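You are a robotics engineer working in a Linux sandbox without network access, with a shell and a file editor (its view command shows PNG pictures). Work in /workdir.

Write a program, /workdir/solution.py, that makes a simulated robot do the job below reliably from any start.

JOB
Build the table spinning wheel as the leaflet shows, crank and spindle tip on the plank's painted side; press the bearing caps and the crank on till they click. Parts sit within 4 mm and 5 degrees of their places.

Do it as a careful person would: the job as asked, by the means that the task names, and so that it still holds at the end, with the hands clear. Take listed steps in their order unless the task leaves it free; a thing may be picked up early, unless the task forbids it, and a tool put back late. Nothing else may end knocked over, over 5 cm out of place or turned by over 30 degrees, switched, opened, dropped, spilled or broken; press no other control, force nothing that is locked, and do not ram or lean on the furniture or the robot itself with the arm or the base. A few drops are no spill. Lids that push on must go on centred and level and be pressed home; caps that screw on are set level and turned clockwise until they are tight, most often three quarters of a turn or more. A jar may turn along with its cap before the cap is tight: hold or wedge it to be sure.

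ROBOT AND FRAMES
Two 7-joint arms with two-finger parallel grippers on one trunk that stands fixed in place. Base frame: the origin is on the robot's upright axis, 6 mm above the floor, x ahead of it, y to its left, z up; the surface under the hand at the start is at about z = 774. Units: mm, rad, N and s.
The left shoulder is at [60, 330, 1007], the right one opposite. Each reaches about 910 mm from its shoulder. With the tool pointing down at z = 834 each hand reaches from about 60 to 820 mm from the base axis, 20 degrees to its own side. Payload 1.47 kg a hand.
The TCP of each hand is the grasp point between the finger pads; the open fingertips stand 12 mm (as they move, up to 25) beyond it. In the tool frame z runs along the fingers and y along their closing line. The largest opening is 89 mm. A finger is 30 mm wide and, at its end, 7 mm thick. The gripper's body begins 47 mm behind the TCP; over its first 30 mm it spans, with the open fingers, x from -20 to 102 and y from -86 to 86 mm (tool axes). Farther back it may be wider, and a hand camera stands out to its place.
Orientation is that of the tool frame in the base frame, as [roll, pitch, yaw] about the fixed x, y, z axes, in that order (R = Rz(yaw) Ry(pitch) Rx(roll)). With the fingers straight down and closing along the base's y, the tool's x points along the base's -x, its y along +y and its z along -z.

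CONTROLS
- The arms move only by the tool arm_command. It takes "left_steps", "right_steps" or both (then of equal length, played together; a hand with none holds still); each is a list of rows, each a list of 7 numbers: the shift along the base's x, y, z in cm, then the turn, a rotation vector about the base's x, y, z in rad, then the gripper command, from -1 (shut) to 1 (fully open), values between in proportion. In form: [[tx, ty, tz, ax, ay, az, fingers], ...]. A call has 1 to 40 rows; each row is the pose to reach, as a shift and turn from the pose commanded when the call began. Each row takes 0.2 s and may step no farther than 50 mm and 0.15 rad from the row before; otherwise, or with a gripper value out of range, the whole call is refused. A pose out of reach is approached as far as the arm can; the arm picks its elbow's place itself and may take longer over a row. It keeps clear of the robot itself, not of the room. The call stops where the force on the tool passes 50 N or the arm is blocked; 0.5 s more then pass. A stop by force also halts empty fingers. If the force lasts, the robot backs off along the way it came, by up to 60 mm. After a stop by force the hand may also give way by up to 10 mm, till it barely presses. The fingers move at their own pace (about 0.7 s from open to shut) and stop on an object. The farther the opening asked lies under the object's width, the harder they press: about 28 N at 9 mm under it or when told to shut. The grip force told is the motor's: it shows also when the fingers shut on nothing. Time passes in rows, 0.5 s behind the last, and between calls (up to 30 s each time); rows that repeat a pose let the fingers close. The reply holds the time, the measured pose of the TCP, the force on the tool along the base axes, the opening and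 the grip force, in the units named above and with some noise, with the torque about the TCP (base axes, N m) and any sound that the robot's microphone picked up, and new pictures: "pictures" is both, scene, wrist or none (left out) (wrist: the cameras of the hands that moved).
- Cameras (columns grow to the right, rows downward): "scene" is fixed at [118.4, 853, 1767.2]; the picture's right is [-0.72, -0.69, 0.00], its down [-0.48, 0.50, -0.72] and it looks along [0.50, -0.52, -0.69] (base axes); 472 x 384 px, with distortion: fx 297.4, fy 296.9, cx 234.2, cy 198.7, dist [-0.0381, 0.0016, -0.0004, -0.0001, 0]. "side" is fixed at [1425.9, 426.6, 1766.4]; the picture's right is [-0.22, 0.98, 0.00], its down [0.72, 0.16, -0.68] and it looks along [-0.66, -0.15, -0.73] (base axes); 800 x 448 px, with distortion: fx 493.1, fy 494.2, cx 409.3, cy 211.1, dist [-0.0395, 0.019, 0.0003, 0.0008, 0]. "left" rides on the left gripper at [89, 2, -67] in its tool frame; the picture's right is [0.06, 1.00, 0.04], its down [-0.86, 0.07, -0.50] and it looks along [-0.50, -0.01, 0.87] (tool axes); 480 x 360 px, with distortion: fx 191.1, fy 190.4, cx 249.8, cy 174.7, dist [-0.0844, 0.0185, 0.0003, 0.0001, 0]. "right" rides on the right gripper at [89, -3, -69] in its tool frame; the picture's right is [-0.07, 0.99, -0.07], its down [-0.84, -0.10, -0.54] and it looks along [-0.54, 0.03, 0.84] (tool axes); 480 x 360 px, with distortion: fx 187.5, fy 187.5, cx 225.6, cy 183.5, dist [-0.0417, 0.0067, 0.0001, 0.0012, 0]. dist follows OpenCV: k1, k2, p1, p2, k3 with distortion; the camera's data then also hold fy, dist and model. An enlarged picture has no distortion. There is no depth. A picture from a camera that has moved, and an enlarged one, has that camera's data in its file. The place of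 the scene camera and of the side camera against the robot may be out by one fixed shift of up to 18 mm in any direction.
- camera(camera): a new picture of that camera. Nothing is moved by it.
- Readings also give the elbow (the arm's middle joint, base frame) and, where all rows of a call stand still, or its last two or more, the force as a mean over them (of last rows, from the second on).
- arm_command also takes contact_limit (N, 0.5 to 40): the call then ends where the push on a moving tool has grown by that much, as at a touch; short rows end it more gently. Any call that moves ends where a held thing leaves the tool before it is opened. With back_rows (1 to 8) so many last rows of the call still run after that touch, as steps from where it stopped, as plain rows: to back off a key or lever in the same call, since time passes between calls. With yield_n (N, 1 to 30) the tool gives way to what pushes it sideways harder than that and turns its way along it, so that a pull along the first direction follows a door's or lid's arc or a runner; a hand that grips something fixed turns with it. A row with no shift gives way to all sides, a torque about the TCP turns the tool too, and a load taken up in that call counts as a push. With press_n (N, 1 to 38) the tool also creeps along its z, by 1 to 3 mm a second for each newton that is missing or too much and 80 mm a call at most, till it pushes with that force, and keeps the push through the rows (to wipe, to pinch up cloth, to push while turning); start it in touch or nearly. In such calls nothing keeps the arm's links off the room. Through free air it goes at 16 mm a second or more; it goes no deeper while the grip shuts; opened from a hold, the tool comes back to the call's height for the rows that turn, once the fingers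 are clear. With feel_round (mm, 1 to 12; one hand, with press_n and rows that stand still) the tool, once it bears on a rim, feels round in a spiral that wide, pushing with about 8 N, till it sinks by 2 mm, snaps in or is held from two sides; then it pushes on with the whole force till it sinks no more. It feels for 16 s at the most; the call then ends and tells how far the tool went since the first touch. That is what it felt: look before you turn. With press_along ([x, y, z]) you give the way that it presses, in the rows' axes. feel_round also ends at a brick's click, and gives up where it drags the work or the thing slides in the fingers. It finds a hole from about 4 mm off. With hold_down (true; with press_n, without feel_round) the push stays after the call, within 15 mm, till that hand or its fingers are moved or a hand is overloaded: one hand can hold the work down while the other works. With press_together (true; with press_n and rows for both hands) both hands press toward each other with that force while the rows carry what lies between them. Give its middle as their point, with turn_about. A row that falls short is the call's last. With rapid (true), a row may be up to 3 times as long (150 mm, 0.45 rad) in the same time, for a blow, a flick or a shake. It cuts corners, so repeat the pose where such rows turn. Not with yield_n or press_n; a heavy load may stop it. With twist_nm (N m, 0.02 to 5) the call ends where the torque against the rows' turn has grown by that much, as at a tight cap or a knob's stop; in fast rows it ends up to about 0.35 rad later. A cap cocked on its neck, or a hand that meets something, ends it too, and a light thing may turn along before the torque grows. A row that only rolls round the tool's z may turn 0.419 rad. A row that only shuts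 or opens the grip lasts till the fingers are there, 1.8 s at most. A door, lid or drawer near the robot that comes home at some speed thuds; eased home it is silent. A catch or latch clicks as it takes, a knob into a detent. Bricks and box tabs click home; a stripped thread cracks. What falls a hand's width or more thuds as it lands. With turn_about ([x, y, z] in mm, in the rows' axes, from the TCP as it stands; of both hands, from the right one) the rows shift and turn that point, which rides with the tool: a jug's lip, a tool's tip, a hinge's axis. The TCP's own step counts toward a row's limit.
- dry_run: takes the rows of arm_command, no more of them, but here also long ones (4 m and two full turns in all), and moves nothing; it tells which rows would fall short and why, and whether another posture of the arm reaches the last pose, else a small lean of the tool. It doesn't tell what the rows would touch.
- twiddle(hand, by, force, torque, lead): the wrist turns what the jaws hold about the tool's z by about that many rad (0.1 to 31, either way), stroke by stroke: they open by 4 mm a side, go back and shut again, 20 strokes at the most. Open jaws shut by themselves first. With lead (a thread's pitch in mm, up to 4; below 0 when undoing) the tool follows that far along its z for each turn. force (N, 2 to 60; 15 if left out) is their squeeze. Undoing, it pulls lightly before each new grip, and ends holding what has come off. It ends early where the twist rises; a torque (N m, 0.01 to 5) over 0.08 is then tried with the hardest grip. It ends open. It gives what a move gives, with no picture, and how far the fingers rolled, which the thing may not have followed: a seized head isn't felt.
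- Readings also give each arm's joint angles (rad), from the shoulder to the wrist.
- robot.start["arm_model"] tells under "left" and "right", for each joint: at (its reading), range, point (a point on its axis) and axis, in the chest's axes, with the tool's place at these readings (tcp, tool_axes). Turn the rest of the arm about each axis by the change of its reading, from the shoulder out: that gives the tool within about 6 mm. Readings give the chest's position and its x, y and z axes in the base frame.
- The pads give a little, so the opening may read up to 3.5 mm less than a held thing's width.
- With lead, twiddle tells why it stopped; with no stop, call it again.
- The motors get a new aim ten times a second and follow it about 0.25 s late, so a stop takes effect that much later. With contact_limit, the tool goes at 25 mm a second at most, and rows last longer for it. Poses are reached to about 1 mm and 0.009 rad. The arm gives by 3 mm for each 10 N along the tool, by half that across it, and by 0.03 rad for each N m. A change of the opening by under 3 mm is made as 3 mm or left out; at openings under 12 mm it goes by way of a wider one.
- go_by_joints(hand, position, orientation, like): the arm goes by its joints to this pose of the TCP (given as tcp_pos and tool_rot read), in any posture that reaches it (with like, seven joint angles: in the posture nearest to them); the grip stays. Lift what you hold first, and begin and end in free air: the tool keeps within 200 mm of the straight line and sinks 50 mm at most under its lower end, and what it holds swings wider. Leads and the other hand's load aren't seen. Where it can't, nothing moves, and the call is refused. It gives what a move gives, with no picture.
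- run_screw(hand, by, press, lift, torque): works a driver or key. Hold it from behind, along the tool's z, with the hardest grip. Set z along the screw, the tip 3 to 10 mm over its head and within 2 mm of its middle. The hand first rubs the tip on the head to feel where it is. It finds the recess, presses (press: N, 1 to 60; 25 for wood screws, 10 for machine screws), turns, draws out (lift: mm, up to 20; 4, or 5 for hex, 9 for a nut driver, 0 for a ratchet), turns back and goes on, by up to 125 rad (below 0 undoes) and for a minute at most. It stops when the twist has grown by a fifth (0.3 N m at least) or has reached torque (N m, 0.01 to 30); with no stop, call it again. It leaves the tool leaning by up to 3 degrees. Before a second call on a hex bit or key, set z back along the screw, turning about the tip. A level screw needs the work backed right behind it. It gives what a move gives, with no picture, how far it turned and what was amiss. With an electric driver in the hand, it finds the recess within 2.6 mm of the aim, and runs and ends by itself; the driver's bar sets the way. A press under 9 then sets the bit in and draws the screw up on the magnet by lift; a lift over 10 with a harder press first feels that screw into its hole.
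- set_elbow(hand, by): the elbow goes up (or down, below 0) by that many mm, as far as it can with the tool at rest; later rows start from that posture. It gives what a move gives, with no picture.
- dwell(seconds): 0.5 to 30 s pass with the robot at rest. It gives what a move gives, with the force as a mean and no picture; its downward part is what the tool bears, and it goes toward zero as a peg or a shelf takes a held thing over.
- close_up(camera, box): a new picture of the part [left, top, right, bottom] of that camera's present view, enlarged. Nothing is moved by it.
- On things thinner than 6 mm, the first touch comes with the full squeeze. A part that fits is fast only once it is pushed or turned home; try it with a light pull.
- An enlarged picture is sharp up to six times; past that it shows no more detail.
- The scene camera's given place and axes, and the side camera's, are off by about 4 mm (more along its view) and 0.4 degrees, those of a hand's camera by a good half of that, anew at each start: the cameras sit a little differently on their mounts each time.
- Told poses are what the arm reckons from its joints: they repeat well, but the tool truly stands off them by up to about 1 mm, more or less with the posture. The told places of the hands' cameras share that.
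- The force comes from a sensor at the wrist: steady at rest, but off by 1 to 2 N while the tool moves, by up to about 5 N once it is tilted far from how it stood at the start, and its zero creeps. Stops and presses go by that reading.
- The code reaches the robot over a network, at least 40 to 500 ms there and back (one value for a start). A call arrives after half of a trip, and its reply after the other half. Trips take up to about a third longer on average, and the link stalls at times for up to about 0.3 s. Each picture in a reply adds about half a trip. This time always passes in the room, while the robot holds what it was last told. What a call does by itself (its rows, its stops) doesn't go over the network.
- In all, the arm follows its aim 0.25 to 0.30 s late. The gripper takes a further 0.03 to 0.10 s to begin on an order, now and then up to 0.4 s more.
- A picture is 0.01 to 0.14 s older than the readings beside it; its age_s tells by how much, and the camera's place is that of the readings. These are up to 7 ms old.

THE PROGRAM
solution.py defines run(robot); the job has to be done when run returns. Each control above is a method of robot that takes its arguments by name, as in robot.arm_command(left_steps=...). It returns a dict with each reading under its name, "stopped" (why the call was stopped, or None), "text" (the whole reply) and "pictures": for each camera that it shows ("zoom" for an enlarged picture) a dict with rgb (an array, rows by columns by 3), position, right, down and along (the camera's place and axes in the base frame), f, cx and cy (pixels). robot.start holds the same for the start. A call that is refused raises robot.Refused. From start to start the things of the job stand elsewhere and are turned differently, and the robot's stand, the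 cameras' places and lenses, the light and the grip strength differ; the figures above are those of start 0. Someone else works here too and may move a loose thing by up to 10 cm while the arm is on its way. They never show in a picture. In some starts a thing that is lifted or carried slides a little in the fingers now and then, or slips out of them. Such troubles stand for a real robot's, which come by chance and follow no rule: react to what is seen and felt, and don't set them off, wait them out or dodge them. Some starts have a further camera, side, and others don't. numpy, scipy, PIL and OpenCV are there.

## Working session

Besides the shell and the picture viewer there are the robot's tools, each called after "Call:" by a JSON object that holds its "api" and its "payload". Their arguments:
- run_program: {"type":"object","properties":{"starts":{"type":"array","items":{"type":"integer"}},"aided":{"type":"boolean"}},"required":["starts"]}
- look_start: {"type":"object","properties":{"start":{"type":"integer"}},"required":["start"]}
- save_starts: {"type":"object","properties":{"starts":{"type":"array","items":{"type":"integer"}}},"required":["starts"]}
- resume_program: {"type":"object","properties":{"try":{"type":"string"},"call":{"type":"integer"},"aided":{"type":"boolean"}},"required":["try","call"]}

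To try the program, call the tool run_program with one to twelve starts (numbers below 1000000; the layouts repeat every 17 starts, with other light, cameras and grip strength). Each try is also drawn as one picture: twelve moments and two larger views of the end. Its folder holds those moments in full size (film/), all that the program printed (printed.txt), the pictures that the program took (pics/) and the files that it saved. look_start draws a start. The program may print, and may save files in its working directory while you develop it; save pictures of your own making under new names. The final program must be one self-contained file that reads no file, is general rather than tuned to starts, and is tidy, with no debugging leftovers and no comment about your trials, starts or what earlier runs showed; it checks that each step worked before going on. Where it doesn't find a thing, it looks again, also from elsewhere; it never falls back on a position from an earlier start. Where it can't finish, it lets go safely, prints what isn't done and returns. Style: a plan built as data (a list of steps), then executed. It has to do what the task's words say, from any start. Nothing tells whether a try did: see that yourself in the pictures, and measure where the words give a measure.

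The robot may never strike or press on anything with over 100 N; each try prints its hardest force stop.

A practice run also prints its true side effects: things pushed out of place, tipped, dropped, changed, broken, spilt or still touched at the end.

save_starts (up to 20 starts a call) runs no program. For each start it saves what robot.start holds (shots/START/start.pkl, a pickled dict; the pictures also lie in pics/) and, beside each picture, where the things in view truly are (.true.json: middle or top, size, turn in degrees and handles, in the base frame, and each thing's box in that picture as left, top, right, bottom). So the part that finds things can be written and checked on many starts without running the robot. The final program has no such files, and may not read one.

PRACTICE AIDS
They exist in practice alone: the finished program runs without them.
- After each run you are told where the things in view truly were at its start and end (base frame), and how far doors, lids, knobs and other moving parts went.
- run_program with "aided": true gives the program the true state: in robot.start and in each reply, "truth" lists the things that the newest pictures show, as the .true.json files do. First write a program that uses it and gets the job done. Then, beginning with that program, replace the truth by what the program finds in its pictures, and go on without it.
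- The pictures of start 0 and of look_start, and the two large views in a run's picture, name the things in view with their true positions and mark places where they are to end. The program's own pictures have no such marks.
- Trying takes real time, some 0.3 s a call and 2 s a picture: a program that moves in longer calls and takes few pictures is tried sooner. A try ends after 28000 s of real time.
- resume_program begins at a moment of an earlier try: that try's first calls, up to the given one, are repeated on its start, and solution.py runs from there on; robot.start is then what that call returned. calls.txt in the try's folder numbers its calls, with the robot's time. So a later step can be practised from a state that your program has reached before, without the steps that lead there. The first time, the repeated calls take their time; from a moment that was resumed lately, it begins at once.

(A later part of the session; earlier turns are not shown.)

Call:
{"api": "run_program", "payload": {"starts": [6,13,15], "aided": true}}

```text
start 6: the program ran to its end; ended at 174 s after 75 calls; force stops 4, the hardest at 88 N; side effects: none; picture: runs/008_start6/film.png
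truly, at the start (base frame, mm): spinning wheel plank middle [537.0, -116.0, 821.0], turned 135.0 degrees; tall post middle [692.0, -500.0, 861.0], turned -84.0 degrees; short post middle [737.0, 215.0, 833.0], turned 114.0 degrees; tall post middle [682.0, -403.0, 861.0], turned -84.0 degrees; short post middle [714.0, 279.0, 833.0], turned -74.0 degrees; spoked wheel middle [593.0, -441.0, 896.0], turned 90.0 degrees; green spindle middle [552.0, 304.0, 833.0], turned 109.0 degrees; distaff middle [552.0, 155.0, 874.0], turned 16.0 degrees; dressed wool cone middle [611.0, 217.0, 839.0], turned -57.0 degrees; blue yarn bobbin middle [648.0, 172.0, 833.0], turned -138.0 degrees; bearing cap middle [770.0, -468.0, 823.0], turned 126.0 degrees; bearing cap middle [727.0, -408.0, 823.0], turned 111.0 degrees; red crank middle [651.0, 340.0, 830.0], turned 149.0 degrees; small green t-shirt middle [346.0, 634.0, 824.0], its own corners (two of the hem, then the upper outer ends) [[329.0, 584.0, 797.0], [330.0, 650.0, 796.0], [320.0, 718.0, 796.0], [388.0, 571.0, 796.0]], the middle of its top edge [357.0, 690.0, 817.0], 20% lying open; small wicker basket middle [341.0, 632.0, 827.0], turned -86.0 degrees; saffron mortar middle [571.0, 567.0, 823.0], turned -86.0 degrees
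truly, at the end (base frame, mm): spinning wheel plank middle [537.0, -116.0, 821.0], turned 135.0 degrees; tall post middle [692.0, -500.0, 861.0], turned -84.0 degrees; short post middle [737.0, 217.0, 833.0], turned 109.0 degrees; tall post middle [682.0, -403.0, 861.0], turned -84.0 degrees; short post middle [715.0, 281.0, 833.0], turned -74.0 degrees; spoked wheel middle [593.0, -441.0, 896.0], turned 90.0 degrees; green spindle middle [552.0, 307.0, 833.0], turned 109.0 degrees; distaff middle [551.0, 157.0, 874.0], turned 8.0 degrees; dressed wool cone middle [611.0, 219.0, 839.0], turned -57.0 degrees; blue yarn bobbin middle [648.0, 174.0, 833.0], turned -138.0 degrees; bearing cap middle [770.0, -468.0, 823.0], turned 126.0 degrees; bearing cap middle [727.0, -408.0, 823.0], turned 111.0 degrees; red crank middle [651.0, 342.0, 830.0], turned 149.0 degrees; small green t-shirt middle [346.0, 634.0, 824.0], its own corners (two of the hem, then the upper outer ends) [[329.0, 584.0, 797.0], [330.0, 650.0, 796.0], [320.0, 718.0, 796.0], [388.0, 571.0, 796.0]], the middle of its top edge [357.0, 690.0, 817.0], 20% lying open; saffron mortar middle [571.0, 567.0, 823.0], turned -86.0 degrees; small wicker basket middle [341.0, 632.0, 827.0], turned -86.0 degrees
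truly, parts that move: pepper mill crank turns from 0 (shut) to 360 (open) degrees: 0 at the start, 0 to 0 on the way, 0 at the end

start 13: the program ran to its end; ended at 214 s after 76 calls; force stops 0; side effects: none; picture: runs/008_start13/film.png
truly, at the start (base frame, mm): spinning wheel plank middle [524.0, 12.0, 813.0], turned 22.0 degrees; tall post middle [650.0, 389.0, 852.0], turned 104.0 degrees; short post middle [557.0, -269.0, 824.0], turned 5.0 degrees; tall post middle [673.0, 296.0, 852.0], turned 104.0 degrees; short post middle [563.0, -335.0, 824.0], turned 95.0 degrees; spoked wheel middle [754.0, 365.0, 891.0], turned -76.0 degrees; green spindle middle [711.0, -398.0, 825.0], turned -85.0 degrees; distaff middle [747.0, -257.0, 865.0], turned -87.0 degrees; dressed wool cone middle [700.0, -347.0, 830.0], turned 72.0 degrees; blue yarn bobbin middle [646.0, -290.0, 825.0], turned 19.0 degrees; bearing cap middle [586.0, 355.0, 815.0], turned -31.0 degrees; bearing cap middle [613.0, 265.0, 815.0], turned 171.0 degrees; red crank middle [556.0, -414.0, 822.0], turned 12.0 degrees; spindle parts board middle [658.0, -331.0, 806.0], turned -85.0 degrees
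truly, at the end (base frame, mm): spinning wheel plank middle [524.0, 12.0, 813.0], turned 22.0 degrees; tall post middle [650.0, 389.0, 852.0], turned 104.0 degrees; short post middle [557.0, -269.0, 824.0], turned 5.0 degrees; tall post middle [673.0, 296.0, 852.0], turned 104.0 degrees; short post middle [563.0, -335.0, 824.0], turned 95.0 degrees; spoked wheel middle [754.0, 365.0, 891.0], turned -76.0 degrees; green spindle middle [711.0, -398.0, 825.0], turned -85.0 degrees; distaff middle [747.0, -257.0, 865.0], turned -87.0 degrees; dressed wool cone middle [700.0, -347.0, 830.0], turned 72.0 degrees; blue yarn bobbin middle [646.0, -290.0, 825.0], turned 19.0 degrees; bearing cap middle [586.0, 355.0, 815.0], turned -31.0 degrees; bearing cap middle [613.0, 265.0, 815.0], turned 171.0 degrees; red crank middle [556.0, -414.0, 822.0], turned 12.0 degrees; small green t-shirt middle [460.0, 759.0, 817.0], its own corners (two of the hem, then the upper outer ends) [[437.0, 713.0, 789.0], [446.0, 778.0, 789.0], [444.0, 846.0, 789.0], [493.0, 692.0, 789.0]], the middle of its top edge [477.0, 813.0, 810.0], 20% lying open; small wicker basket middle [454.0, 758.0, 819.0], turned -93.0 degrees; saffron mortar middle [674.0, 665.0, 816.0], turned -93.0 degrees
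truly, parts that move: pepper mill crank turns from 0 (shut) to 360 (open) degrees: 0 at the start, 0 to 0 on the way, 0 at the end

start 15: the program ran to its end; ended at 168 s after 76 calls; force stops 0; side effects: none; picture: runs/008_start15/film.png
truly, at the start (base frame, mm): spinning wheel plank middle [540.0, 121.0, 818.0], turned 140.0 degrees; tall post middle [649.0, -241.0, 858.0], turned -91.0 degrees; short post middle [678.0, 371.0, 829.0], turned 165.0 degrees; tall post middle [651.0, -145.0, 858.0], turned -91.0 degrees; short post middle [696.0, 436.0, 829.0], turned -106.0 degrees; spoked wheel middle [549.0, -216.0, 892.0], turned 92.0 degrees; green spindle middle [580.0, 548.0, 830.0], turned 74.0 degrees; distaff middle [495.0, 428.0, 871.0], turned -40.0 degrees; dressed wool cone middle [554.0, 491.0, 836.0], turned -51.0 degrees; blue yarn bobbin middle [580.0, 406.0, 830.0], turned -50.0 degrees; bearing cap middle [711.0, -228.0, 820.0], turned -104.0 degrees; bearing cap middle [717.0, -161.0, 820.0], turned 62.0 degrees; red crank middle [690.0, 521.0, 827.0], turned 49.0 degrees; wheel parts board middle [612.0, -192.0, 844.0], turned 89.0 degrees; spindle parts board middle [605.0, 467.0, 811.0], turned 74.0 degrees
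truly, at the end (base frame, mm): spinning wheel plank middle [540.0, 121.0, 818.0], turned 140.0 degrees; tall post middle [649.0, -241.0, 858.0], turned -91.0 degrees; short post middle [678.0, 371.0, 829.0], turned 165.0 degrees; tall post middle [651.0, -145.0, 858.0], turned -91.0 degrees; short post middle [696.0, 436.0, 829.0], turned -106.0 degrees; spoked wheel middle [549.0, -216.0, 892.0], turned 92.0 degrees; green spindle middle [580.0, 548.0, 830.0], turned 74.0 degrees; distaff middle [495.0, 428.0, 871.0], turned -40.0 degrees; dressed wool cone middle [554.0, 491.0, 836.0], turned -51.0 degrees; blue yarn bobbin middle [580.0, 406.0, 830.0], turned -50.0 degrees; bearing cap middle [711.0, -228.0, 820.0], turned -104.0 degrees; bearing cap middle [717.0, -161.0, 820.0], turned 62.0 degrees; red crank middle [690.0, 521.0, 827.0], turned 49.0 degrees; saffron mortar middle [558.0, 797.0, 821.0], turned -88.0 degrees; spindle parts board middle [605.0, 467.0, 811.0], turned 74.0 degrees; brass pestle middle [665.0, 771.0, 800.0], turned 168.0 degrees
truly, parts that move: pepper mill crank turns from 0 (shut) to 360 (open) degrees: 0 at the start, 0 to 0 on the way, 0 at the end
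```

```bash
cd /workdir; for D in $(ls -d runs/*|tail -3); do echo $D; cut -c1-220 $D/printed.txt | grep -v '^ *$'; done
```

```text
runs/008_start13
[519.84  11.07 797.66]
left cost 0.1 sup 0.94 [569.71  64.48 654.58] 473.1 0.4 [0. 0. 0.]
left cost 99.2 sup 0.08 [566.95  55.12 663.36] 470.4 1.2 [ 3.44 -2.15 -9.24]
left cost 99.9 sup 0.12 [551.64  54.45 736.03] 455.9 10.6 [ -1.76  12.72 -53.35]
left cost 99.4 sup 0.07 [559.06  53.63 713.04] 462.2 10.1 [  9.46   9.   -36.96]
left cost 99.4 sup 0.07 [553.58  48.94 727.6 ] 450.2 14.6 [  3.47  16.32 -36.55]
None
unwind [ 1.92  0.92 -2.12  1.77  0.85  1.42 -0.15]
[ 0.36 -0.2   0.14  1.82 -0.21  1.12  0.56]
right cost 0.1 sup 0.11 [553.63  49.08 727.89] 450.4 15.0 [ 15.9  -17.37  -2.25]
right cost 99.3 sup 0.97 [555.5   48.04 725.54] 439.0 16.1 [ 22.94 -40.2   30.66]
right cost 99.6 sup 0.93 [555.47  48.58 728.77] 438.9 14.5 [ 27.74 -35.45  26.47]
right cost 99.3 sup 0.31 [547.71  44.53 733.52] 419.8 39.2 [ 13.82 -43.57  35.4 ]
right cost 99.5 sup 0.06 [544.51  41.81 739.05] 411.9 36.5 [ 12.59 -40.36  33.76]
RESULT [ 20.51  29.81 -71.13] 50.91932214611967
board [701.54 355.82 732.91] 0.8010790890880993 -6.141179267544658
board [ 701.83 -292.56  734.8 ] 0.40517737701468703 -4.250611830653611
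runs/008_start15
[538.13 121.08 810.67]
left cost 0.0 sup 0.99 [539.38 109.25 782.77] 384.4 1.3 [ 0. -0. -0.]
left cost 0.3 sup 0.97 [541.17 121.47 814.81] 360.7 1.6 [ 0.19 -1.02 -1.09]
left cost 0.9 sup 0.99 [541.19 121.48 815.3 ] 361.2 2.1 [-0.03 -0.57 -2.03]
left cost 0.4 sup 0.96 [540.35 120.89 811.87] 361.9 2.2 [-0.83 -1.01  0.74]
left cost 0.5 sup 0.96 [540.02 120.81 812.56] 362.5 2.4 [-0.59 -0.24 -0.15]
[538.83 118.69 811.38]
right cost 0.5 sup 0.96 [540.01 120.81 812.58] 362.5 2.4 [ 1.3  -0.35  1.01]
right cost 0.4 sup 0.97 [540.02 120.81 812.51] 362.8 2.5 [ 0.45 -0.83 -0.1 ]
right cost 1.0 sup 0.96 [540.01 120.78 812.39] 363.0 2.5 [ 0.07 -0.96 -0.39]
right cost 0.4 sup 0.97 [540.03 120.74 812.  ] 363.1 2.4 [-0.06 -1.14 -0.32]
right cost 0.9 sup 0.97 [540.02 120.72 811.91] 363.2 2.4 [-0.38 -1.05 -0.38]
RESULT [ 0.02 -0.28  0.06] -0.7933884310631356
board [606.66 466.78 807.83] 0.9658918714142282 -4.082394762576655
board [931.59 -27.96 807.53] 0.22596500436222547 -4.382298682617602
unwind [ 2.34 -0.24 -1.97  1.57 -0.04  1.56  1.16]
[0.14 0.11 0.08 1.57 0.16 1.57 1.  ]
runs/008_start6
[ 537.07 -111.7   820.13]
left cost 0.6 sup 0.94 [673.94 -76.88 414.41] 671.6 0.5 [ 0. -0. -0.]
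   #7 left hand out of reach, approached as far as the arm can: row 18 (row 18: the arm is stretched; short by 8.0 mm and 0.052 rad)
the left arm fell short
left cost 99.8 sup 0.01 [660.94 -75.49 449.73] 642.4 0.9 [-1.16  1.86  5.24]
   #10 stopped in row 23 (left hand): F passed its limit at 88 N (the readings are from after the stop); cp is now the measured one
stopped in row 23 (left hand): the force on the tool passed its limit at 88 N (the readings are from after the stop); the commanded pose is now the measured one
left cost 100.0 sup 0.05 [659.1  -71.62 447.02] 684.0 11.1 [-11.7  -20.81 -67.12]
   #13 left hand out of reach, approached as far as the arm can: row 13 (row 13: the arm is stretched; short by 19.0 mm and 0.105 rad)
the left arm fell short
left cost 99.8 sup 0.04 [664.69 -72.5  431.65] 690.7 10.6 [ -7.47 -27.96 -62.86]
   #16 stopped in row 16 (left hand): F passed its limit at 50 N (the readings are from after the stop); cp is now the measured one
stopped in row 16 (left hand): the force on the tool passed its limit at 50 N (the readings are from after the stop); the commanded pose is now the measured one
left cost 99.8 sup 0.01 [661.66 -73.93 441.89] 702.7 10.8 [ -7.98 -13.13 -86.71]
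None
   #22 stopped in row 18 (right hand): F passed its limit at 76 N (the readings are from after the stop); cp is now the measured one
stopped in row 18 (right hand): the force on the tool passed its limit at 76 N (the readings are from after the stop); the commanded pose is now the measured one
right cost 99.0 sup 0.03 [661.68 -74.08 442.02] 701.8 10.7 [-11.83  -1.27 -23.22]
   #25 stopped in row 25 (right hand): F passed its limit at 50 N (the readings are from after the stop); cp is now the measured one
stopped in row 25 (right hand): the force on the tool passed its limit at 50 N (the readings are from after the stop); the commanded pose is now the measured one
right cost 99.3 sup 0.02 [665.56 -75.25 444.18] 711.3 12.5 [  3.51 -17.13 -32.05]
   #28 right hand out of reach, approached as far as the arm can: row 8 (row 8: the arm is stretched; short by 8.0 mm and 0.105 rad)
the right arm fell short
right cost 99.9 sup 0.06 [664.82 -75.95 445.81] 709.4 12.5 [ -4.29 -21.57 -29.41]
   #31 right hand out of reach, approached as far as the arm can: row 1 (row 1: the arm is stretched; short by 7.0 mm and 0.017 rad)
the right arm fell short
right cost 99.6 sup 0.06 [663.73 -76.02 447.33] 704.8 11.9 [ -7.94 -33.91 -22.42]
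   #34 right hand out of reach, approached as far as the arm can: row 1 (row 1: the arm is stretched; short by 5.0 mm and 0.017 rad)
the right arm fell short
right cost 99.6 sup 0.06 [663.63 -76.07 447.51] 704.6 11.9 [ -8.8  -34.62 -22.01]
RESULT [ 126.63   39.93 -389.7 ] 334.58946591176243
solution.py:800: RuntimeWarning: invalid value encountered in divide
  score = cv2.filter2D(yellow, -1, inner / inner.sum() - outer / outer.sum(), borderType=cv2.BORDER_CONSTANT)
board [583.46 144.9  439.96] 0.07337918256719907 -7.551774966245148
board [ 629.94 -493.39  439.95] 0.10595933271993306 -7.564533981592945
```

```bash
cd /workdir && wc -l src/*.py dev/*.py && cat src/a_geometry.py src/b_shapes.py
```

```text
   82 src/a_geometry.py
  259 src/b_shapes.py
  196 src/c_vision.py
   36 src/d_gripper.py
  178 src/e_arm.py
   80 src/f_finding.py
   60 dev/base.py
   52 dev/exp1.py
    9 dev/lay.py
   30 dev/lib.py
   15 dev/mont.py
   28 dev/rec.py
   22 dev/rect.py
   33 dev/refine.py
   12 dev/sizes.py
 1092 total
"""Builds the table spinning wheel with two arms, guided by the hand cameras.

Lengths are in mm, angles in rad, forces in N; a pose is a 4 x 4 matrix in the base frame.
"""
import heapq
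import itertools
import re
from collections import namedtuple
from dataclasses import dataclass

import cv2
import numpy as np
from scipy.optimize import least_squares
from scipy.spatial import ConvexHull, cKDTree
from scipy.spatial.transform import Rotation

# ---------------------------------------------------------------------------- poses

X, Y, Z = np.eye(3)
PI = np.pi
norm = np.linalg.norm
inv = np.linalg.inv


def unit(v):
    v = np.asarray(v, float)
    return v / np.maximum(norm(v, axis=-1, keepdims=True), 1e-9)


def dot(a, b):
    return (a * b).sum(-1)


def rot(vector):
    return Rotation.from_rotvec(vector).as_matrix()


def rotvec(matrix):
    return Rotation.from_matrix(matrix[..., :3, :3]).as_rotvec()


def angle(a, b):
    return np.arccos(np.clip(dot(unit(a), unit(b)), -1, 1))


def swing(a, b):
    """The shortest rotation that takes direction a to direction b."""
    axis = np.cross(a, b)
    if norm(axis) < 1e-9:
        axis = np.cross(a, X if abs(unit(a)[0]) < 0.9 else Y)
    return rot(unit(axis) * angle(a, b))


def pose(rotation=np.eye(3), position=(0, 0, 0)):
    result = np.eye(4)
    result[:3, :3], result[:3, 3] = rotation, position
    return result


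def apply(frame, points):
    return np.asarray(points, float) @ frame[:3, :3].T + frame[:3, 3]


def shifted(frame, by):
    result = frame.copy()
    result[..., :3, 3] += by
    return result


def turned(frame, rotation, about):
    return pose(rotation, about - rotation @ about) @ frame


def circle(count):
    turn = np.arange(count) * 2 * PI / count
    return np.stack([np.cos(turn), np.sin(turn), 0 * turn], 1)


def grid(*axes):
    return np.stack(np.meshgrid(*axes, indexing="ij"), -1).reshape(-1, len(axes)).astype(float)


# ---------------------------------------------------------------------------- shapes

COLOURS = ("wood", "brown", "red", "green", "blue", "white", "brass")


class Shape:
    """A rigid thing: convex solids, with the edges and colours that a camera sees of them."""

    def __init__(self, scale=1.0, spacing=2.0):
        self.scale, self.spacing = scale, spacing
        self.solids = []
        self.planes, self.first_plane = np.zeros((0, 4), np.float32), []
        self.corners = np.zeros((0, 3))
        self.lines = np.zeros((0, 9))   # point, tangent, way to the brighter side if known
        self.flanks = np.zeros((0, 6))  # point on a lathe axis, radius, the profile's direction
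        self.skin = np.zeros((0, 4))    # point, colour

    @property
    def middle(self):
        return (self.corners.min(0) + self.corners.max(0)) / 2

    @property
    def radius(self):
        return norm(self.corners - self.middle, axis=1).max()

    def between(self, a, b, spacing=None):
        a, b = np.asarray(a, float), np.asarray(b, float)
        count = max(1, round(norm(b - a) / (spacing or self.spacing)))
        return a + np.multiply.outer((np.arange(count) + 0.5) / count, b - a)

    def solid(self, corners):
        corners = np.asarray(corners, float) * self.scale
        planes = ConvexHull(corners).equations
        planes = planes[np.unique(planes.round(4), axis=0, return_index=True)[1]]
        self.solids.append((corners, planes))
        self.first_plane.append(len(self.planes))
        self.planes = np.vstack([self.planes, planes]).astype(np.float32)
        self.corners = np.vstack([self.corners, corners])

    def paint(self, points, colour):
        if colour:
            rows = np.column_stack([points * self.scale, np.full(len(points), COLOURS.index(colour))])
            self.skin = np.vstack([self.skin, rows])

    def mark(self, points, tangent, bright):
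        rows = np.hstack(np.broadcast_arrays(points * self.scale, tangent, bright))
        self.lines = np.vstack([self.lines, rows])

    def line(self, a, b, bright=0 * Z):
        self.mark(self.between(a, b), unit(np.subtract(b, a)), bright)

    def ring(self, r, z, at=(0, 0), bright_out=0, bright_up=0):
        out = circle(max(10, round(2 * PI * r / self.spacing)))
        self.mark(out * r + [*at, z], np.cross(Z, out), out * bright_out + Z * bright_up)

    def rectangle(self, half_x, half_y, z, at=(0, 0), bright_out=0, bright_up=0):
        half = np.array([half_x, half_y, 0])
        for out in circle(4):
            middle, along = out * half + [*at, z], np.cross(Z, out) * half
            self.line(middle - along, middle + along, out * bright_out + Z * bright_up)

    def box(self, xs, ys, zs, colour=None):
        spans = xs, ys, zs
        self.solid(grid(*spans))
        for face in range(3):
            axes = [span if k == face else self.between(*span, 2 * self.spacing) for k, span in enumerate(spans)]
            self.paint(grid(*axes), colour)

    def outline(self, half_profile, half_y):
        """The edges of a profile (x, z) that is mirrored in x and drawn out along y."""
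        profile = half_profile + [(-x, z) for x, z in reversed(half_profile)]
        for (x0, z0), (x1, z1) in zip(profile, profile[1:] + profile[:1]):
            self.line((x0, -half_y, z0), (x0, half_y, z0))
            for y in (-half_y, half_y):
                self.line((x0, y, z0), (x1, y, z1))

    def lathe(self, profile, colour=None, rings=(), at=(0, 0)):
        """A body turned about z from its profile (r, z); rings are the profile's sharp corners."""
        for a, b in zip(profile, profile[1:]):
            self.solid(np.vstack([circle(12) * r + [*at, z] for r, z in (a, b)]))
            way = unit(np.subtract(b, a))
            rows = [[*np.array([*at, z, r]) * self.scale, *way] for r, z in self.between(a, b)]
            self.flanks = np.vstack([self.flanks, rows])
            for r, z in self.between(a, b, 2 * self.spacing):
                self.paint(circle(max(6, round(PI * r / self.spacing))) * r + [*at, z], colour)
        for index in rings:
            self.ring(*profile[index], at)

    def edges(self, eye):
        """The fixed edges and the outlines of the turned bodies, as seen from eye."""
        base, (r, dr, dz) = self.flanks[:, :3], self.flanks[:, 3:].T
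        to_eye = eye - base
        cosine = (r + dr / dz * to_eye[:, 2]) / np.maximum(norm(to_eye[:, :2], axis=1), 1e-6)
        rows = [self.lines]
        for side in (-1, 1):
            turn = np.arctan2(to_eye[:, 1], to_eye[:, 0]) + side * np.arccos(np.clip(cosine, -1, 1))
            out = np.stack([np.cos(turn), np.sin(turn), 0 * turn], 1)
            flank = np.hstack([base + out * r[:, None], out * dr[:, None] + np.outer(dz, Z), 0 * out])
            rows.append(flank[abs(cosine) < 0.97])
        return np.vstack(rows)

    def hides(self, points, eye, grown=-0.25):
        """Which of the points have a solid between them and the eye."""
        if not self.solids or not len(points):
            return np.zeros(len(points), bool)
        normals, offsets = self.planes[:, :3], self.planes[:, 3] - np.float32(grown)
        start = points.astype(np.float32) @ normals.T + offsets
        change = (normals @ eye.astype(np.float32) + offsets) - start
        crossing = -start / np.where(abs(change) < 1e-6, np.float32(1e-6), change)
        enter = np.maximum.reduceat(np.where(change <= -1e-6, crossing, 0), self.first_plane, axis=1)
        leave = np.minimum.reduceat(np.where(change > -1e-6, crossing, 1), self.first_plane, axis=1)
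        return (enter < leave).any(1)


TALL_SOCKETS = (-85, 36), (-85, -36)
SHORT_SOCKETS = (150, 26), (150, -26)
DISTAFF_HOLE = 60, 50
PEG = 60, -50
PLANK_SIZE = 380, 156, 26
BOARD_SIZE = 220, 280, 22
TENON = 16


def plank_shape(scale):
    """Origin in the middle of the top face; the painted side, by the peg, is toward -y."""
    shape = Shape(scale)
    length, width, height = PLANK_SIZE
    shape.box((-length / 2, length / 2), (-width / 2, width / 2), (-height, 0))
    for sockets, half_x, half_y in ((TALL_SOCKETS, 11.5, 9.5), (SHORT_SOCKETS, 8.5, 7.5)):
        for at in sockets:
            shape.rectangle(half_x, half_y, 0, at, bright_out=1)
            shape.rectangle(half_x + 2.5, half_y + 2.5, 0, at, bright_out=-1)
    shape.ring(7.5, 0, DISTAFF_HOLE, bright_out=1)
    shape.ring(10, 0, DISTAFF_HOLE, bright_out=-1)
    shape.lathe([(4, 0), (4, 37), (2, 40)], at=PEG)
    return shape


def board_shape(scale):
    shape = Shape(scale, 6)
    length, width, height = BOARD_SIZE
    shape.box((-length / 2, length / 2), (-width / 2, width / 2), (-height, 0))
    shape.outline([(length / 2, -height), (length / 2, 0)], width / 2)
    return shape


def post_shape(scale, half_x, half_y, half_tenon, half_slot, slot, top):
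    shape = Shape(scale)
    ys = -half_y, half_y
    shape.box((-half_tenon, half_tenon), ys, (0, TENON), "wood")
    shape.box((-half_x, half_x), ys, (TENON, slot), "wood")
    for side in (-1, 1):
        shape.box((side * half_slot, side * half_x), ys, (slot, top), "wood")
    shape.outline([(half_tenon, 0), (half_tenon, TENON), (half_x, TENON), (half_x, top - 0.3),
                   (half_slot + 2, top), (half_slot, top - 3), (half_slot, slot)], half_y)
    for z, colour in ((28.2, "red"), (33.2, "green"), (slot - 15, "red")):
        shape.skin = shape.skin[abs(shape.skin[:, 2] - z * scale) > 2]
        shape.paint(grid(shape.between(-half_x, half_x), ys, [z]), colour)
        shape.paint(grid((-half_x, half_x), shape.between(*ys), [z]), colour)
        for side in (-1, 1):
            shape.rectangle(half_x + 0.2, half_y + 0.2, z + 1.5 * side, bright_up=side)
    return shape


def tall_post_shape(scale):
    return post_shape(scale, 15, 8, 10, 5.7, 122, 138)


def short_post_shape(scale):
    return post_shape(scale, 11, 6, 7, 3.7, 67, 79)


def wheel_shape(scale):
    """Origin in the hub, z toward the long end of the axle."""
    shape = Shape(scale, 4)
    out = circle(24)
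    for a, b in zip(out, np.roll(out, 1, 0)):
        shape.solid([way * r + Z * z for way in (a, b) for r in (75.7, 88) for z in (-12, 12)])
    shape.paint(circle(60) * 88, "brown")
    for z in (-12, 12):
        shape.paint(circle(60) * 77 + Z * z, "brown")
        shape.ring(88, z)
        shape.ring(75, z)
        shape.ring(80.5, z, bright_out=1)
        shape.ring(82.5, z, bright_out=-1)
    shape.spacing = 2
    shape.lathe([(9, -26), (20, -10), (20, 10), (9, 26)], "brown", rings=(0, 3))
    shape.lathe([(3.5, -49), (5, -47.5), (5, -26)], rings=(0,))
    shape.lathe([(5, 26), (5, 64.5), (3.5, 66)], rings=(2,))
    return shape


def cap_shape(scale):
    shape = Shape(scale, 1.5)
    shape.box((-19, 19), (-8, 8), (10, 14), "brass")
    for side in (-1, 1):
        shape.box((side * 15.7, side * 19), (-8, 8), (0, 10), "brass")
    shape.outline([(15.7, 10), (15.7, 0), (19, 0), (19, 14)], 8)
    shape.lathe([(6.5, 14), (6.5, 23.5), (5, 25)], "brass", rings=(0, 2))
    return shape


def crank_shape(scale):
    """Origin in the mouth of the bore, z into the bore, x toward the handle."""
    shape = Shape(scale, 1.5)
    shape.lathe([(10.3, 0), (11.5, 1.2), (11.5, 17.5), (10.1, 19)], "red", rings=(0, 3))
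    shape.box((10, 49), (-6, 6), (0, 7), "red")
    for z in (0.3, 6.7):
        shape.line((49, -5, z), (49, 5, z))
        for y in (-6, 6):
            shape.line((11, y, z), (48, y, z))
    shape.lathe([(4.5, 7), (7, 13), (7, 36), (4, 40)], "wood", rings=(0, 2, 3), at=(42, 0))
    return shape


def spindle_shape(scale):
    """Origin in the whorl, z toward the tip."""
    shape = Shape(scale)
    shape.lathe([(2, -41), (3, -39), (3, -19)], rings=(0,))
    shape.lathe([(7, -19), (13, -12.9), (13, -4), (10, 0), (13, 4), (13, 12.9), (7, 19)], "green", rings=(0, 1, 5, 6))
    shape.lathe([(3, 19), (3, 42)])
    shape.lathe([(3.5, 42), (6.3, 46), (7.7, 54), (6.3, 63), (3.2, 72)], "white", rings=(0, 4))
    shape.lathe([(3, 72), (3, 76), (1.7, 86)], rings=(2,))
    return shape


def distaff_shape(scale):
    shape = Shape(scale)
    shape.lathe([(4, 0), (6, 3), (6, TENON)], "wood", rings=(0,))
    shape.lathe([(11, TENON), (11, 20), (7, 26), (8.6, 48), (6.9, 110), (12, 115), (12, 119)], "wood", rings=(0, 1, 5, 6))
    shape.lathe([(5, 119), (5, 161), (2, 165)], "wood", rings=(0, 2))
    for z in (45, 52):
        shape.paint(circle(24) * 8.8 + Z * z, "red")
        for side in (-1, 1):
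            shape.ring(8.6, z + 0.9 * side, bright_up=side)
    return shape


def cone_shape(scale):
    shape = Shape(scale)
    shape.lathe([(15.5, 0), (21.5, 9), (23, 18), (22, 27), (19, 40), (13, 53), (9, 58)], "white", rings=(0,))
    shape.paint(circle(60) * 23 + Z * 27, "red")
    shape.ring(23.3, 26.1)
    shape.ring(22.1, 28.2, bright_up=1)
    shape.ring(6.5, 0, bright_out=1)
    shape.ring(5.4, 58, bright_out=1)
    return shape


def bobbin_shape(scale):
    shape = Shape(scale)
    shape.lathe([(15.7, 4), (15.7, 42)], "blue", rings=(0, 1))
    for z, end in ((0, 0), (42, 46)):
        shape.lathe([(17, z), (17, z + 4)], "wood", rings=(0, 1))
        shape.paint(circle(24) * 11 + Z * end, "wood")
        shape.ring(6, end, bright_out=1)
    return shape
```

```bash
cd /workdir && cat src/c_vision.py src/d_gripper.py
```

```text
# ---------------------------------------------------------------------------- seeing

DIRECTIONS = 12
Fit = namedtuple("Fit", "pose support seen information")


def camera_pose(picture):
    axes = np.column_stack([picture["right"], picture["down"], picture["along"]])
    return pose(rot(rotvec(axes)), picture["position"])


def ramp(value, low, high):
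    return np.clip((value - low) / (high - low), 0, 1)


def colour_likeness(rgb):
    """For each of COLOURS, how well each pixel agrees with it (0 to 1)."""
    hue, saturation, value = cv2.split(cv2.cvtColor(rgb, cv2.COLOR_RGB2HSV))

    def band(low, high, soft):
        off = abs((hue - (low + high) / 2 + 180) % 360 - 180) - (high - low) / 2
        return ramp(off, soft, 0)

    lit = ramp(value, 0.06, 0.14)
    return [lit * like for like in (
        band(22, 46, 8) * ramp(saturation, 0.05, 0.15),
        band(5, 30, 10) * ramp(saturation, 0.2, 0.45),
        band(-25, 12, 10) * ramp(saturation, 0.35, 0.55),
        band(75, 185, 25) * ramp(saturation, 0.1, 0.25),
        band(200, 255, 20) * ramp(saturation, 0.2, 0.35),
        ramp(saturation, 0.6, 0.4) * ramp(value, 0.15, 0.35),
        band(39, 60, 8) * ramp(saturation, 0.35, 0.55))]


class View:
    """An enlarged picture of a hand camera, with the camera's corrected pose."""

    def __init__(self, picture, correction):
        self.told = camera_pose(picture)
        self.pose = self.told @ correction
        self.f = picture["f"]
        self.centre = np.array([picture["cx"], picture["cy"]]) - 0.5
        self.rgb = np.asarray(picture["rgb"], np.float32) / 255
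        self.size = np.array(self.rgb.shape[1::-1])
        self.lab = cv2.GaussianBlur(cv2.cvtColor(self.rgb, cv2.COLOR_RGB2Lab), (0, 0), 0.8)
        self.cached_cues = {}

    @property
    def eye(self):
        return self.pose[:3, 3]

    def local(self, points):
        return (points - self.eye) @ self.pose[:3, :3]

    def project(self, points):
        local = self.local(points)
        return local[..., :2] / np.maximum(local[..., 2:], 1) * self.f + self.centre

    def pixel_size(self, points):
        return np.maximum(self.local(points)[..., 2], 1) / self.f

    def frames(self, points):
        pixels = self.project(points)
        return ((pixels > 2) & (pixels < self.size - 3)).all(-1)

    def on_level(self, pixels, z):
        rays = np.column_stack([(pixels - self.centre) / self.f, np.ones(len(pixels))]) @ self.pose[:3, :3].T
        return self.eye + rays * ((z - self.eye[2]) / np.minimum(rays[:, 2:], -1e-3))

    def unhidden(self, points, blockers):
        keep = self.frames(points)
        for shape, frame in blockers:
            back = inv(frame)
            local, eye = apply(back, points), apply(back, self.eye)
            rays = unit(local - eye)
            near = keep & (norm(np.cross(rays, shape.middle - eye), axis=1) < shape.radius + 1)
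            keep[near] = ~shape.hides(local[near], eye)
        return keep

    def edges(self, shape, frame, blockers, most=None):
        """The visible edge points, their normals in the picture, and which way along them is brighter."""
        rows = thinned(shape.edges(apply(inv(frame), self.eye)), most)
        rows = rows[self.unhidden(apply(frame, rows[:, :3]), [(shape, frame), *blockers])]
        points = apply(frame, rows[:, :3])
        pixels = self.project(points)
        along = self.project(points + rows[:, 3:6] @ frame[:3, :3].T) - pixels
        normals = unit(along)[:, ::-1] * [1, -1]
        bright = np.sign(dot(self.project(points + rows[:, 6:] @ frame[:3, :3].T) - pixels, normals))
        keep = norm(along, axis=1) * self.pixel_size(points) > 0.25
        return points[keep], normals[keep], bright[keep]

    def skin(self, shape, frame, blockers, most=None):
        rows = thinned(shape.skin, most)
        points = apply(frame, rows[:, :3])
        keep = self.unhidden(points, [(shape, frame), *blockers])
        return points[keep], rows[keep, 3].astype(int)

    def match(self, points, normals, bright, reach):
        """How far along its normal (mm) each point's edge shows, and how clearly (0 to 1)."""
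        size = self.pixel_size(points)
        width = np.maximum(reach / size, 1.2)[:, None]
        half = int(min(np.median(width) * 1.5, 30)) + 3
        offsets = np.arange(-half, half + 1.0)
        line = self.project(points)[:, None] + normals[:, None] * offsets[:, None]
        aside = (normals[:, ::-1] * [1, -1])[:, None]
        profile = sum(cv2.remap(self.lab, (line + aside * k).astype(np.float32), None, cv2.INTER_LINEAR,
                                borderMode=cv2.BORDER_REPLICATE) for k in (-2, -0.7, 0.7, 2)) / 4
        change = profile[:, 2:] - profile[:, :-2]
        strength = norm(change, axis=2)
        before, here, after = strength[:, :-2], strength[:, 1:-1], strength[:, 2:]
        peak = (here >= before) & (here > after) & (change[:, 1:-1, 0] * bright[:, None] >= 0)
        where = offsets[2:-2] + 0.5 * (before - after) / np.minimum(before - 2 * here + after, -1e-6) * peak
        clarity = peak * here ** 2 / (here ** 2 + 3.5 ** 2) * (abs(where) < 1.5 * width)
        best = np.arange(len(points)), (clarity * here ** 0.3 * np.exp(-(where / width) ** 2)).argmax(1)
        return where[best] * size, clarity[best]

    def cues(self, shrink):
        """Maps of the shrunk picture: an edge in each direction, then the likeness to each colour."""
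        if shrink not in self.cached_cues:
            rgb = cv2.resize(self.rgb, None, fx=1 / shrink, fy=1 / shrink, interpolation=cv2.INTER_AREA)
            lab = cv2.GaussianBlur(cv2.cvtColor(rgb, cv2.COLOR_RGB2Lab), (0, 0), 0.6)
            gx, gy = (cv2.Scharr(lab, -1, *order) / 16 for order in ((1, 0), (0, 1)))
            xx, xy, yy = dot(gx, gx), dot(gx, gy), dot(gy, gy)
            total = xx + yy + 1e-6
            maps = []
            for c, s, _ in circle(2 * DIRECTIONS)[:DIRECTIONS]:
                share = (xx * c * c + 2 * xy * c * s + yy * s * s) / total
                edge = cv2.dilate(share ** 6 * total / (total + 5.0 ** 2), np.ones((2, 2)))
                maps.append(cv2.blur(edge, (2, 2), anchor=(0, 0)))
            maps = np.pad(np.array(maps + colour_likeness(rgb)), ((0, 0), (1, 1), (1, 1)))
            self.cached_cues[shrink] = (maps * 255).astype(np.uint8)
        return self.cached_cues[shrink]

    def likeness(self, shape, frame, shifts, step, blockers):
        """How well the picture agrees with the shape at each shift of its pose (0 to 1)."""
        shrink = max(1.0, round(2 * 0.6 * step / self.pixel_size(apply(frame, shape.middle))) / 2)
        cues = self.cues(shrink)
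        moves = (shifts @ self.pose[:3, :3]).astype(np.float32)
        centre = ((self.centre + 0.5) / shrink + 1).astype(np.float32)

        def mean_cue(points, channels):
            if len(points) < 6:
                return np.zeros(len(shifts))
            local = self.local(points).astype(np.float32)
            gain = np.float32(self.f / shrink) / np.maximum(local[:, 2:] + moves[:, 2], 1)
            u, v = (np.clip((local[:, k, None] + moves[:, k]) * gain + centre[k], 0, cues.shape[2 - k] - 1)
                    .astype(np.int32) for k in (0, 1))
            index = (channels.astype(np.int32)[:, None] * cues.shape[1] + v) * cues.shape[2] + u
            return cues.take(index).sum(0, dtype=np.int32) / (255 * (len(points) + 2))

        points, normals, _ = self.edges(shape, frame, blockers, 200)
        directions = np.rint(np.arctan2(normals[:, 1], normals[:, 0]) * DIRECTIONS / PI) % DIRECTIONS
        spots, colours = self.skin(shape, frame, blockers, 80)
        return mean_cue(points, directions) * (0.3 + 0.7 * mean_cue(spots, DIRECTIONS + colours))


def thinned(rows, most):
    if most is None or len(rows) <= most:
        return rows
    return rows[(np.arange(most) * 0.6180339887 % 1 * len(rows)).astype(int)]


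def fit(shape, start, sights, slack, axes=np.eye(3), pivot=None, reaches=(3, 2, 1.2, 0.8, 0.6)):
    """Moves a pose till the shape's edges lie on those of the pictures.

    sights are pairs of a view and what may hide the shape in it. slack is how far the start may
    be off: three shifts along the axes, then three turns round them at the pivot.
    """
    pivot = shape.middle if pivot is None else pivot
    frame = start.copy()
    whiten = np.kron(np.eye(2), axes.T) / np.asarray(slack, float)[:, None]
    for reach in reaches:
        centre = apply(frame, pivot)
        rows = []
        for view, blockers in sights:
            points, normals, bright = view.edges(shape, frame, blockers)
            if len(points):
                slopes = (view.project(points) - view.centre) / view.f
                push = np.column_stack([normals, -dot(normals, slopes)]) @ view.pose[:3, :3].T
                rows.append(np.column_stack([push, np.cross(points - centre, push), view.pixel_size(points),
                                             *view.match(points, normals, bright, reach)]))
        if not rows:
            return Fit(start, 0.0, 0, np.zeros((6, 6)))
        rows = np.vstack(rows)
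        jacobian, (size, gap, clarity) = rows[:, :6], rows[:, 6:].T
        drift = whiten @ np.r_[centre - apply(start, pivot), rotvec(frame @ inv(start))]
        move = np.zeros(6)
        for tolerance in (1.5, 0.8, 0.5, 0.4):
            miss = (gap - jacobian @ move) / (tolerance * np.maximum(reach, 1.5 * size))
            weighted = jacobian.T * (clarity / (1 + miss ** 2) ** 2 / (0.5 ** 2 + size ** 2))
            move = np.linalg.solve(weighted @ jacobian + whiten.T @ whiten, weighted @ gap - whiten.T @ drift)
        frame = shifted(turned(frame, rot(move[3:]), centre), move[:3])
    support = np.mean(clarity * (abs(gap - jacobian @ move) < np.maximum(0.5, size)))
    return Fit(frame, support, len(rows), weighted @ jacobian)


# ---------------------------------------------------------------------------- the gripper

FULL_OPENING = 89.0


def fingertip(opening):
    """How far the fingertips stand beyond the TCP; they swing on links 55 mm long."""
    return np.sqrt(55 ** 2 - (opening / 2 - 8.9) ** 2) - 30


def gripper_boxes(opening):
    """The hand as boxes (x range, y range, z range) in the tool frame; the first six are the fingers."""
    tip, pad = fingertip(opening), opening / 2
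    finger = [((-15, 15), (pad, pad + 7), (tip - 38, tip)),
              ((-8, 8), (pad + 7, pad + 14), (tip - 50, tip - 8)),
              ((-15, 15), (pad + 4, pad + 19), (tip - 53, tip - 38)),
              ((-15, 15), (pad + 6, pad + 28), (tip - 62, tip - 49)),
              ((-12, 12), (pad + 8, pad + 49 - opening / 13), (tip - 85, tip - 58)),
              ((-15, 15), (10, max(pad + 8, 26)), (-50, tip - 50))]
    boxes = [(xs, (side * ys[0], side * ys[1]), zs) for xs, ys, zs in finger for side in (-1, 1)]
    return boxes + [((-21, 21), (-50, 50), (-75, -47)),
                    ((-29, 29), (-51, 51), (-105, -75)),
                    ((-38, 38), (-51, 51), (-150, -105)),
                    ((-56, -29), (-18, 18), (-118, -78)),
                    ((78, 112), (-17, 17), (-96, -59)),
                    ((38, 85), (-8, 8), (-125, -85)),
                    ((-46, 46), (-46, 46), (-290, -150))]


def gripper_shape(opening):
    shape = Shape()
    for box in gripper_boxes(opening)[:13]:
        shape.solid(grid(*[(min(span) - 1, max(span) + 1) for span in box]))
    return shape
```

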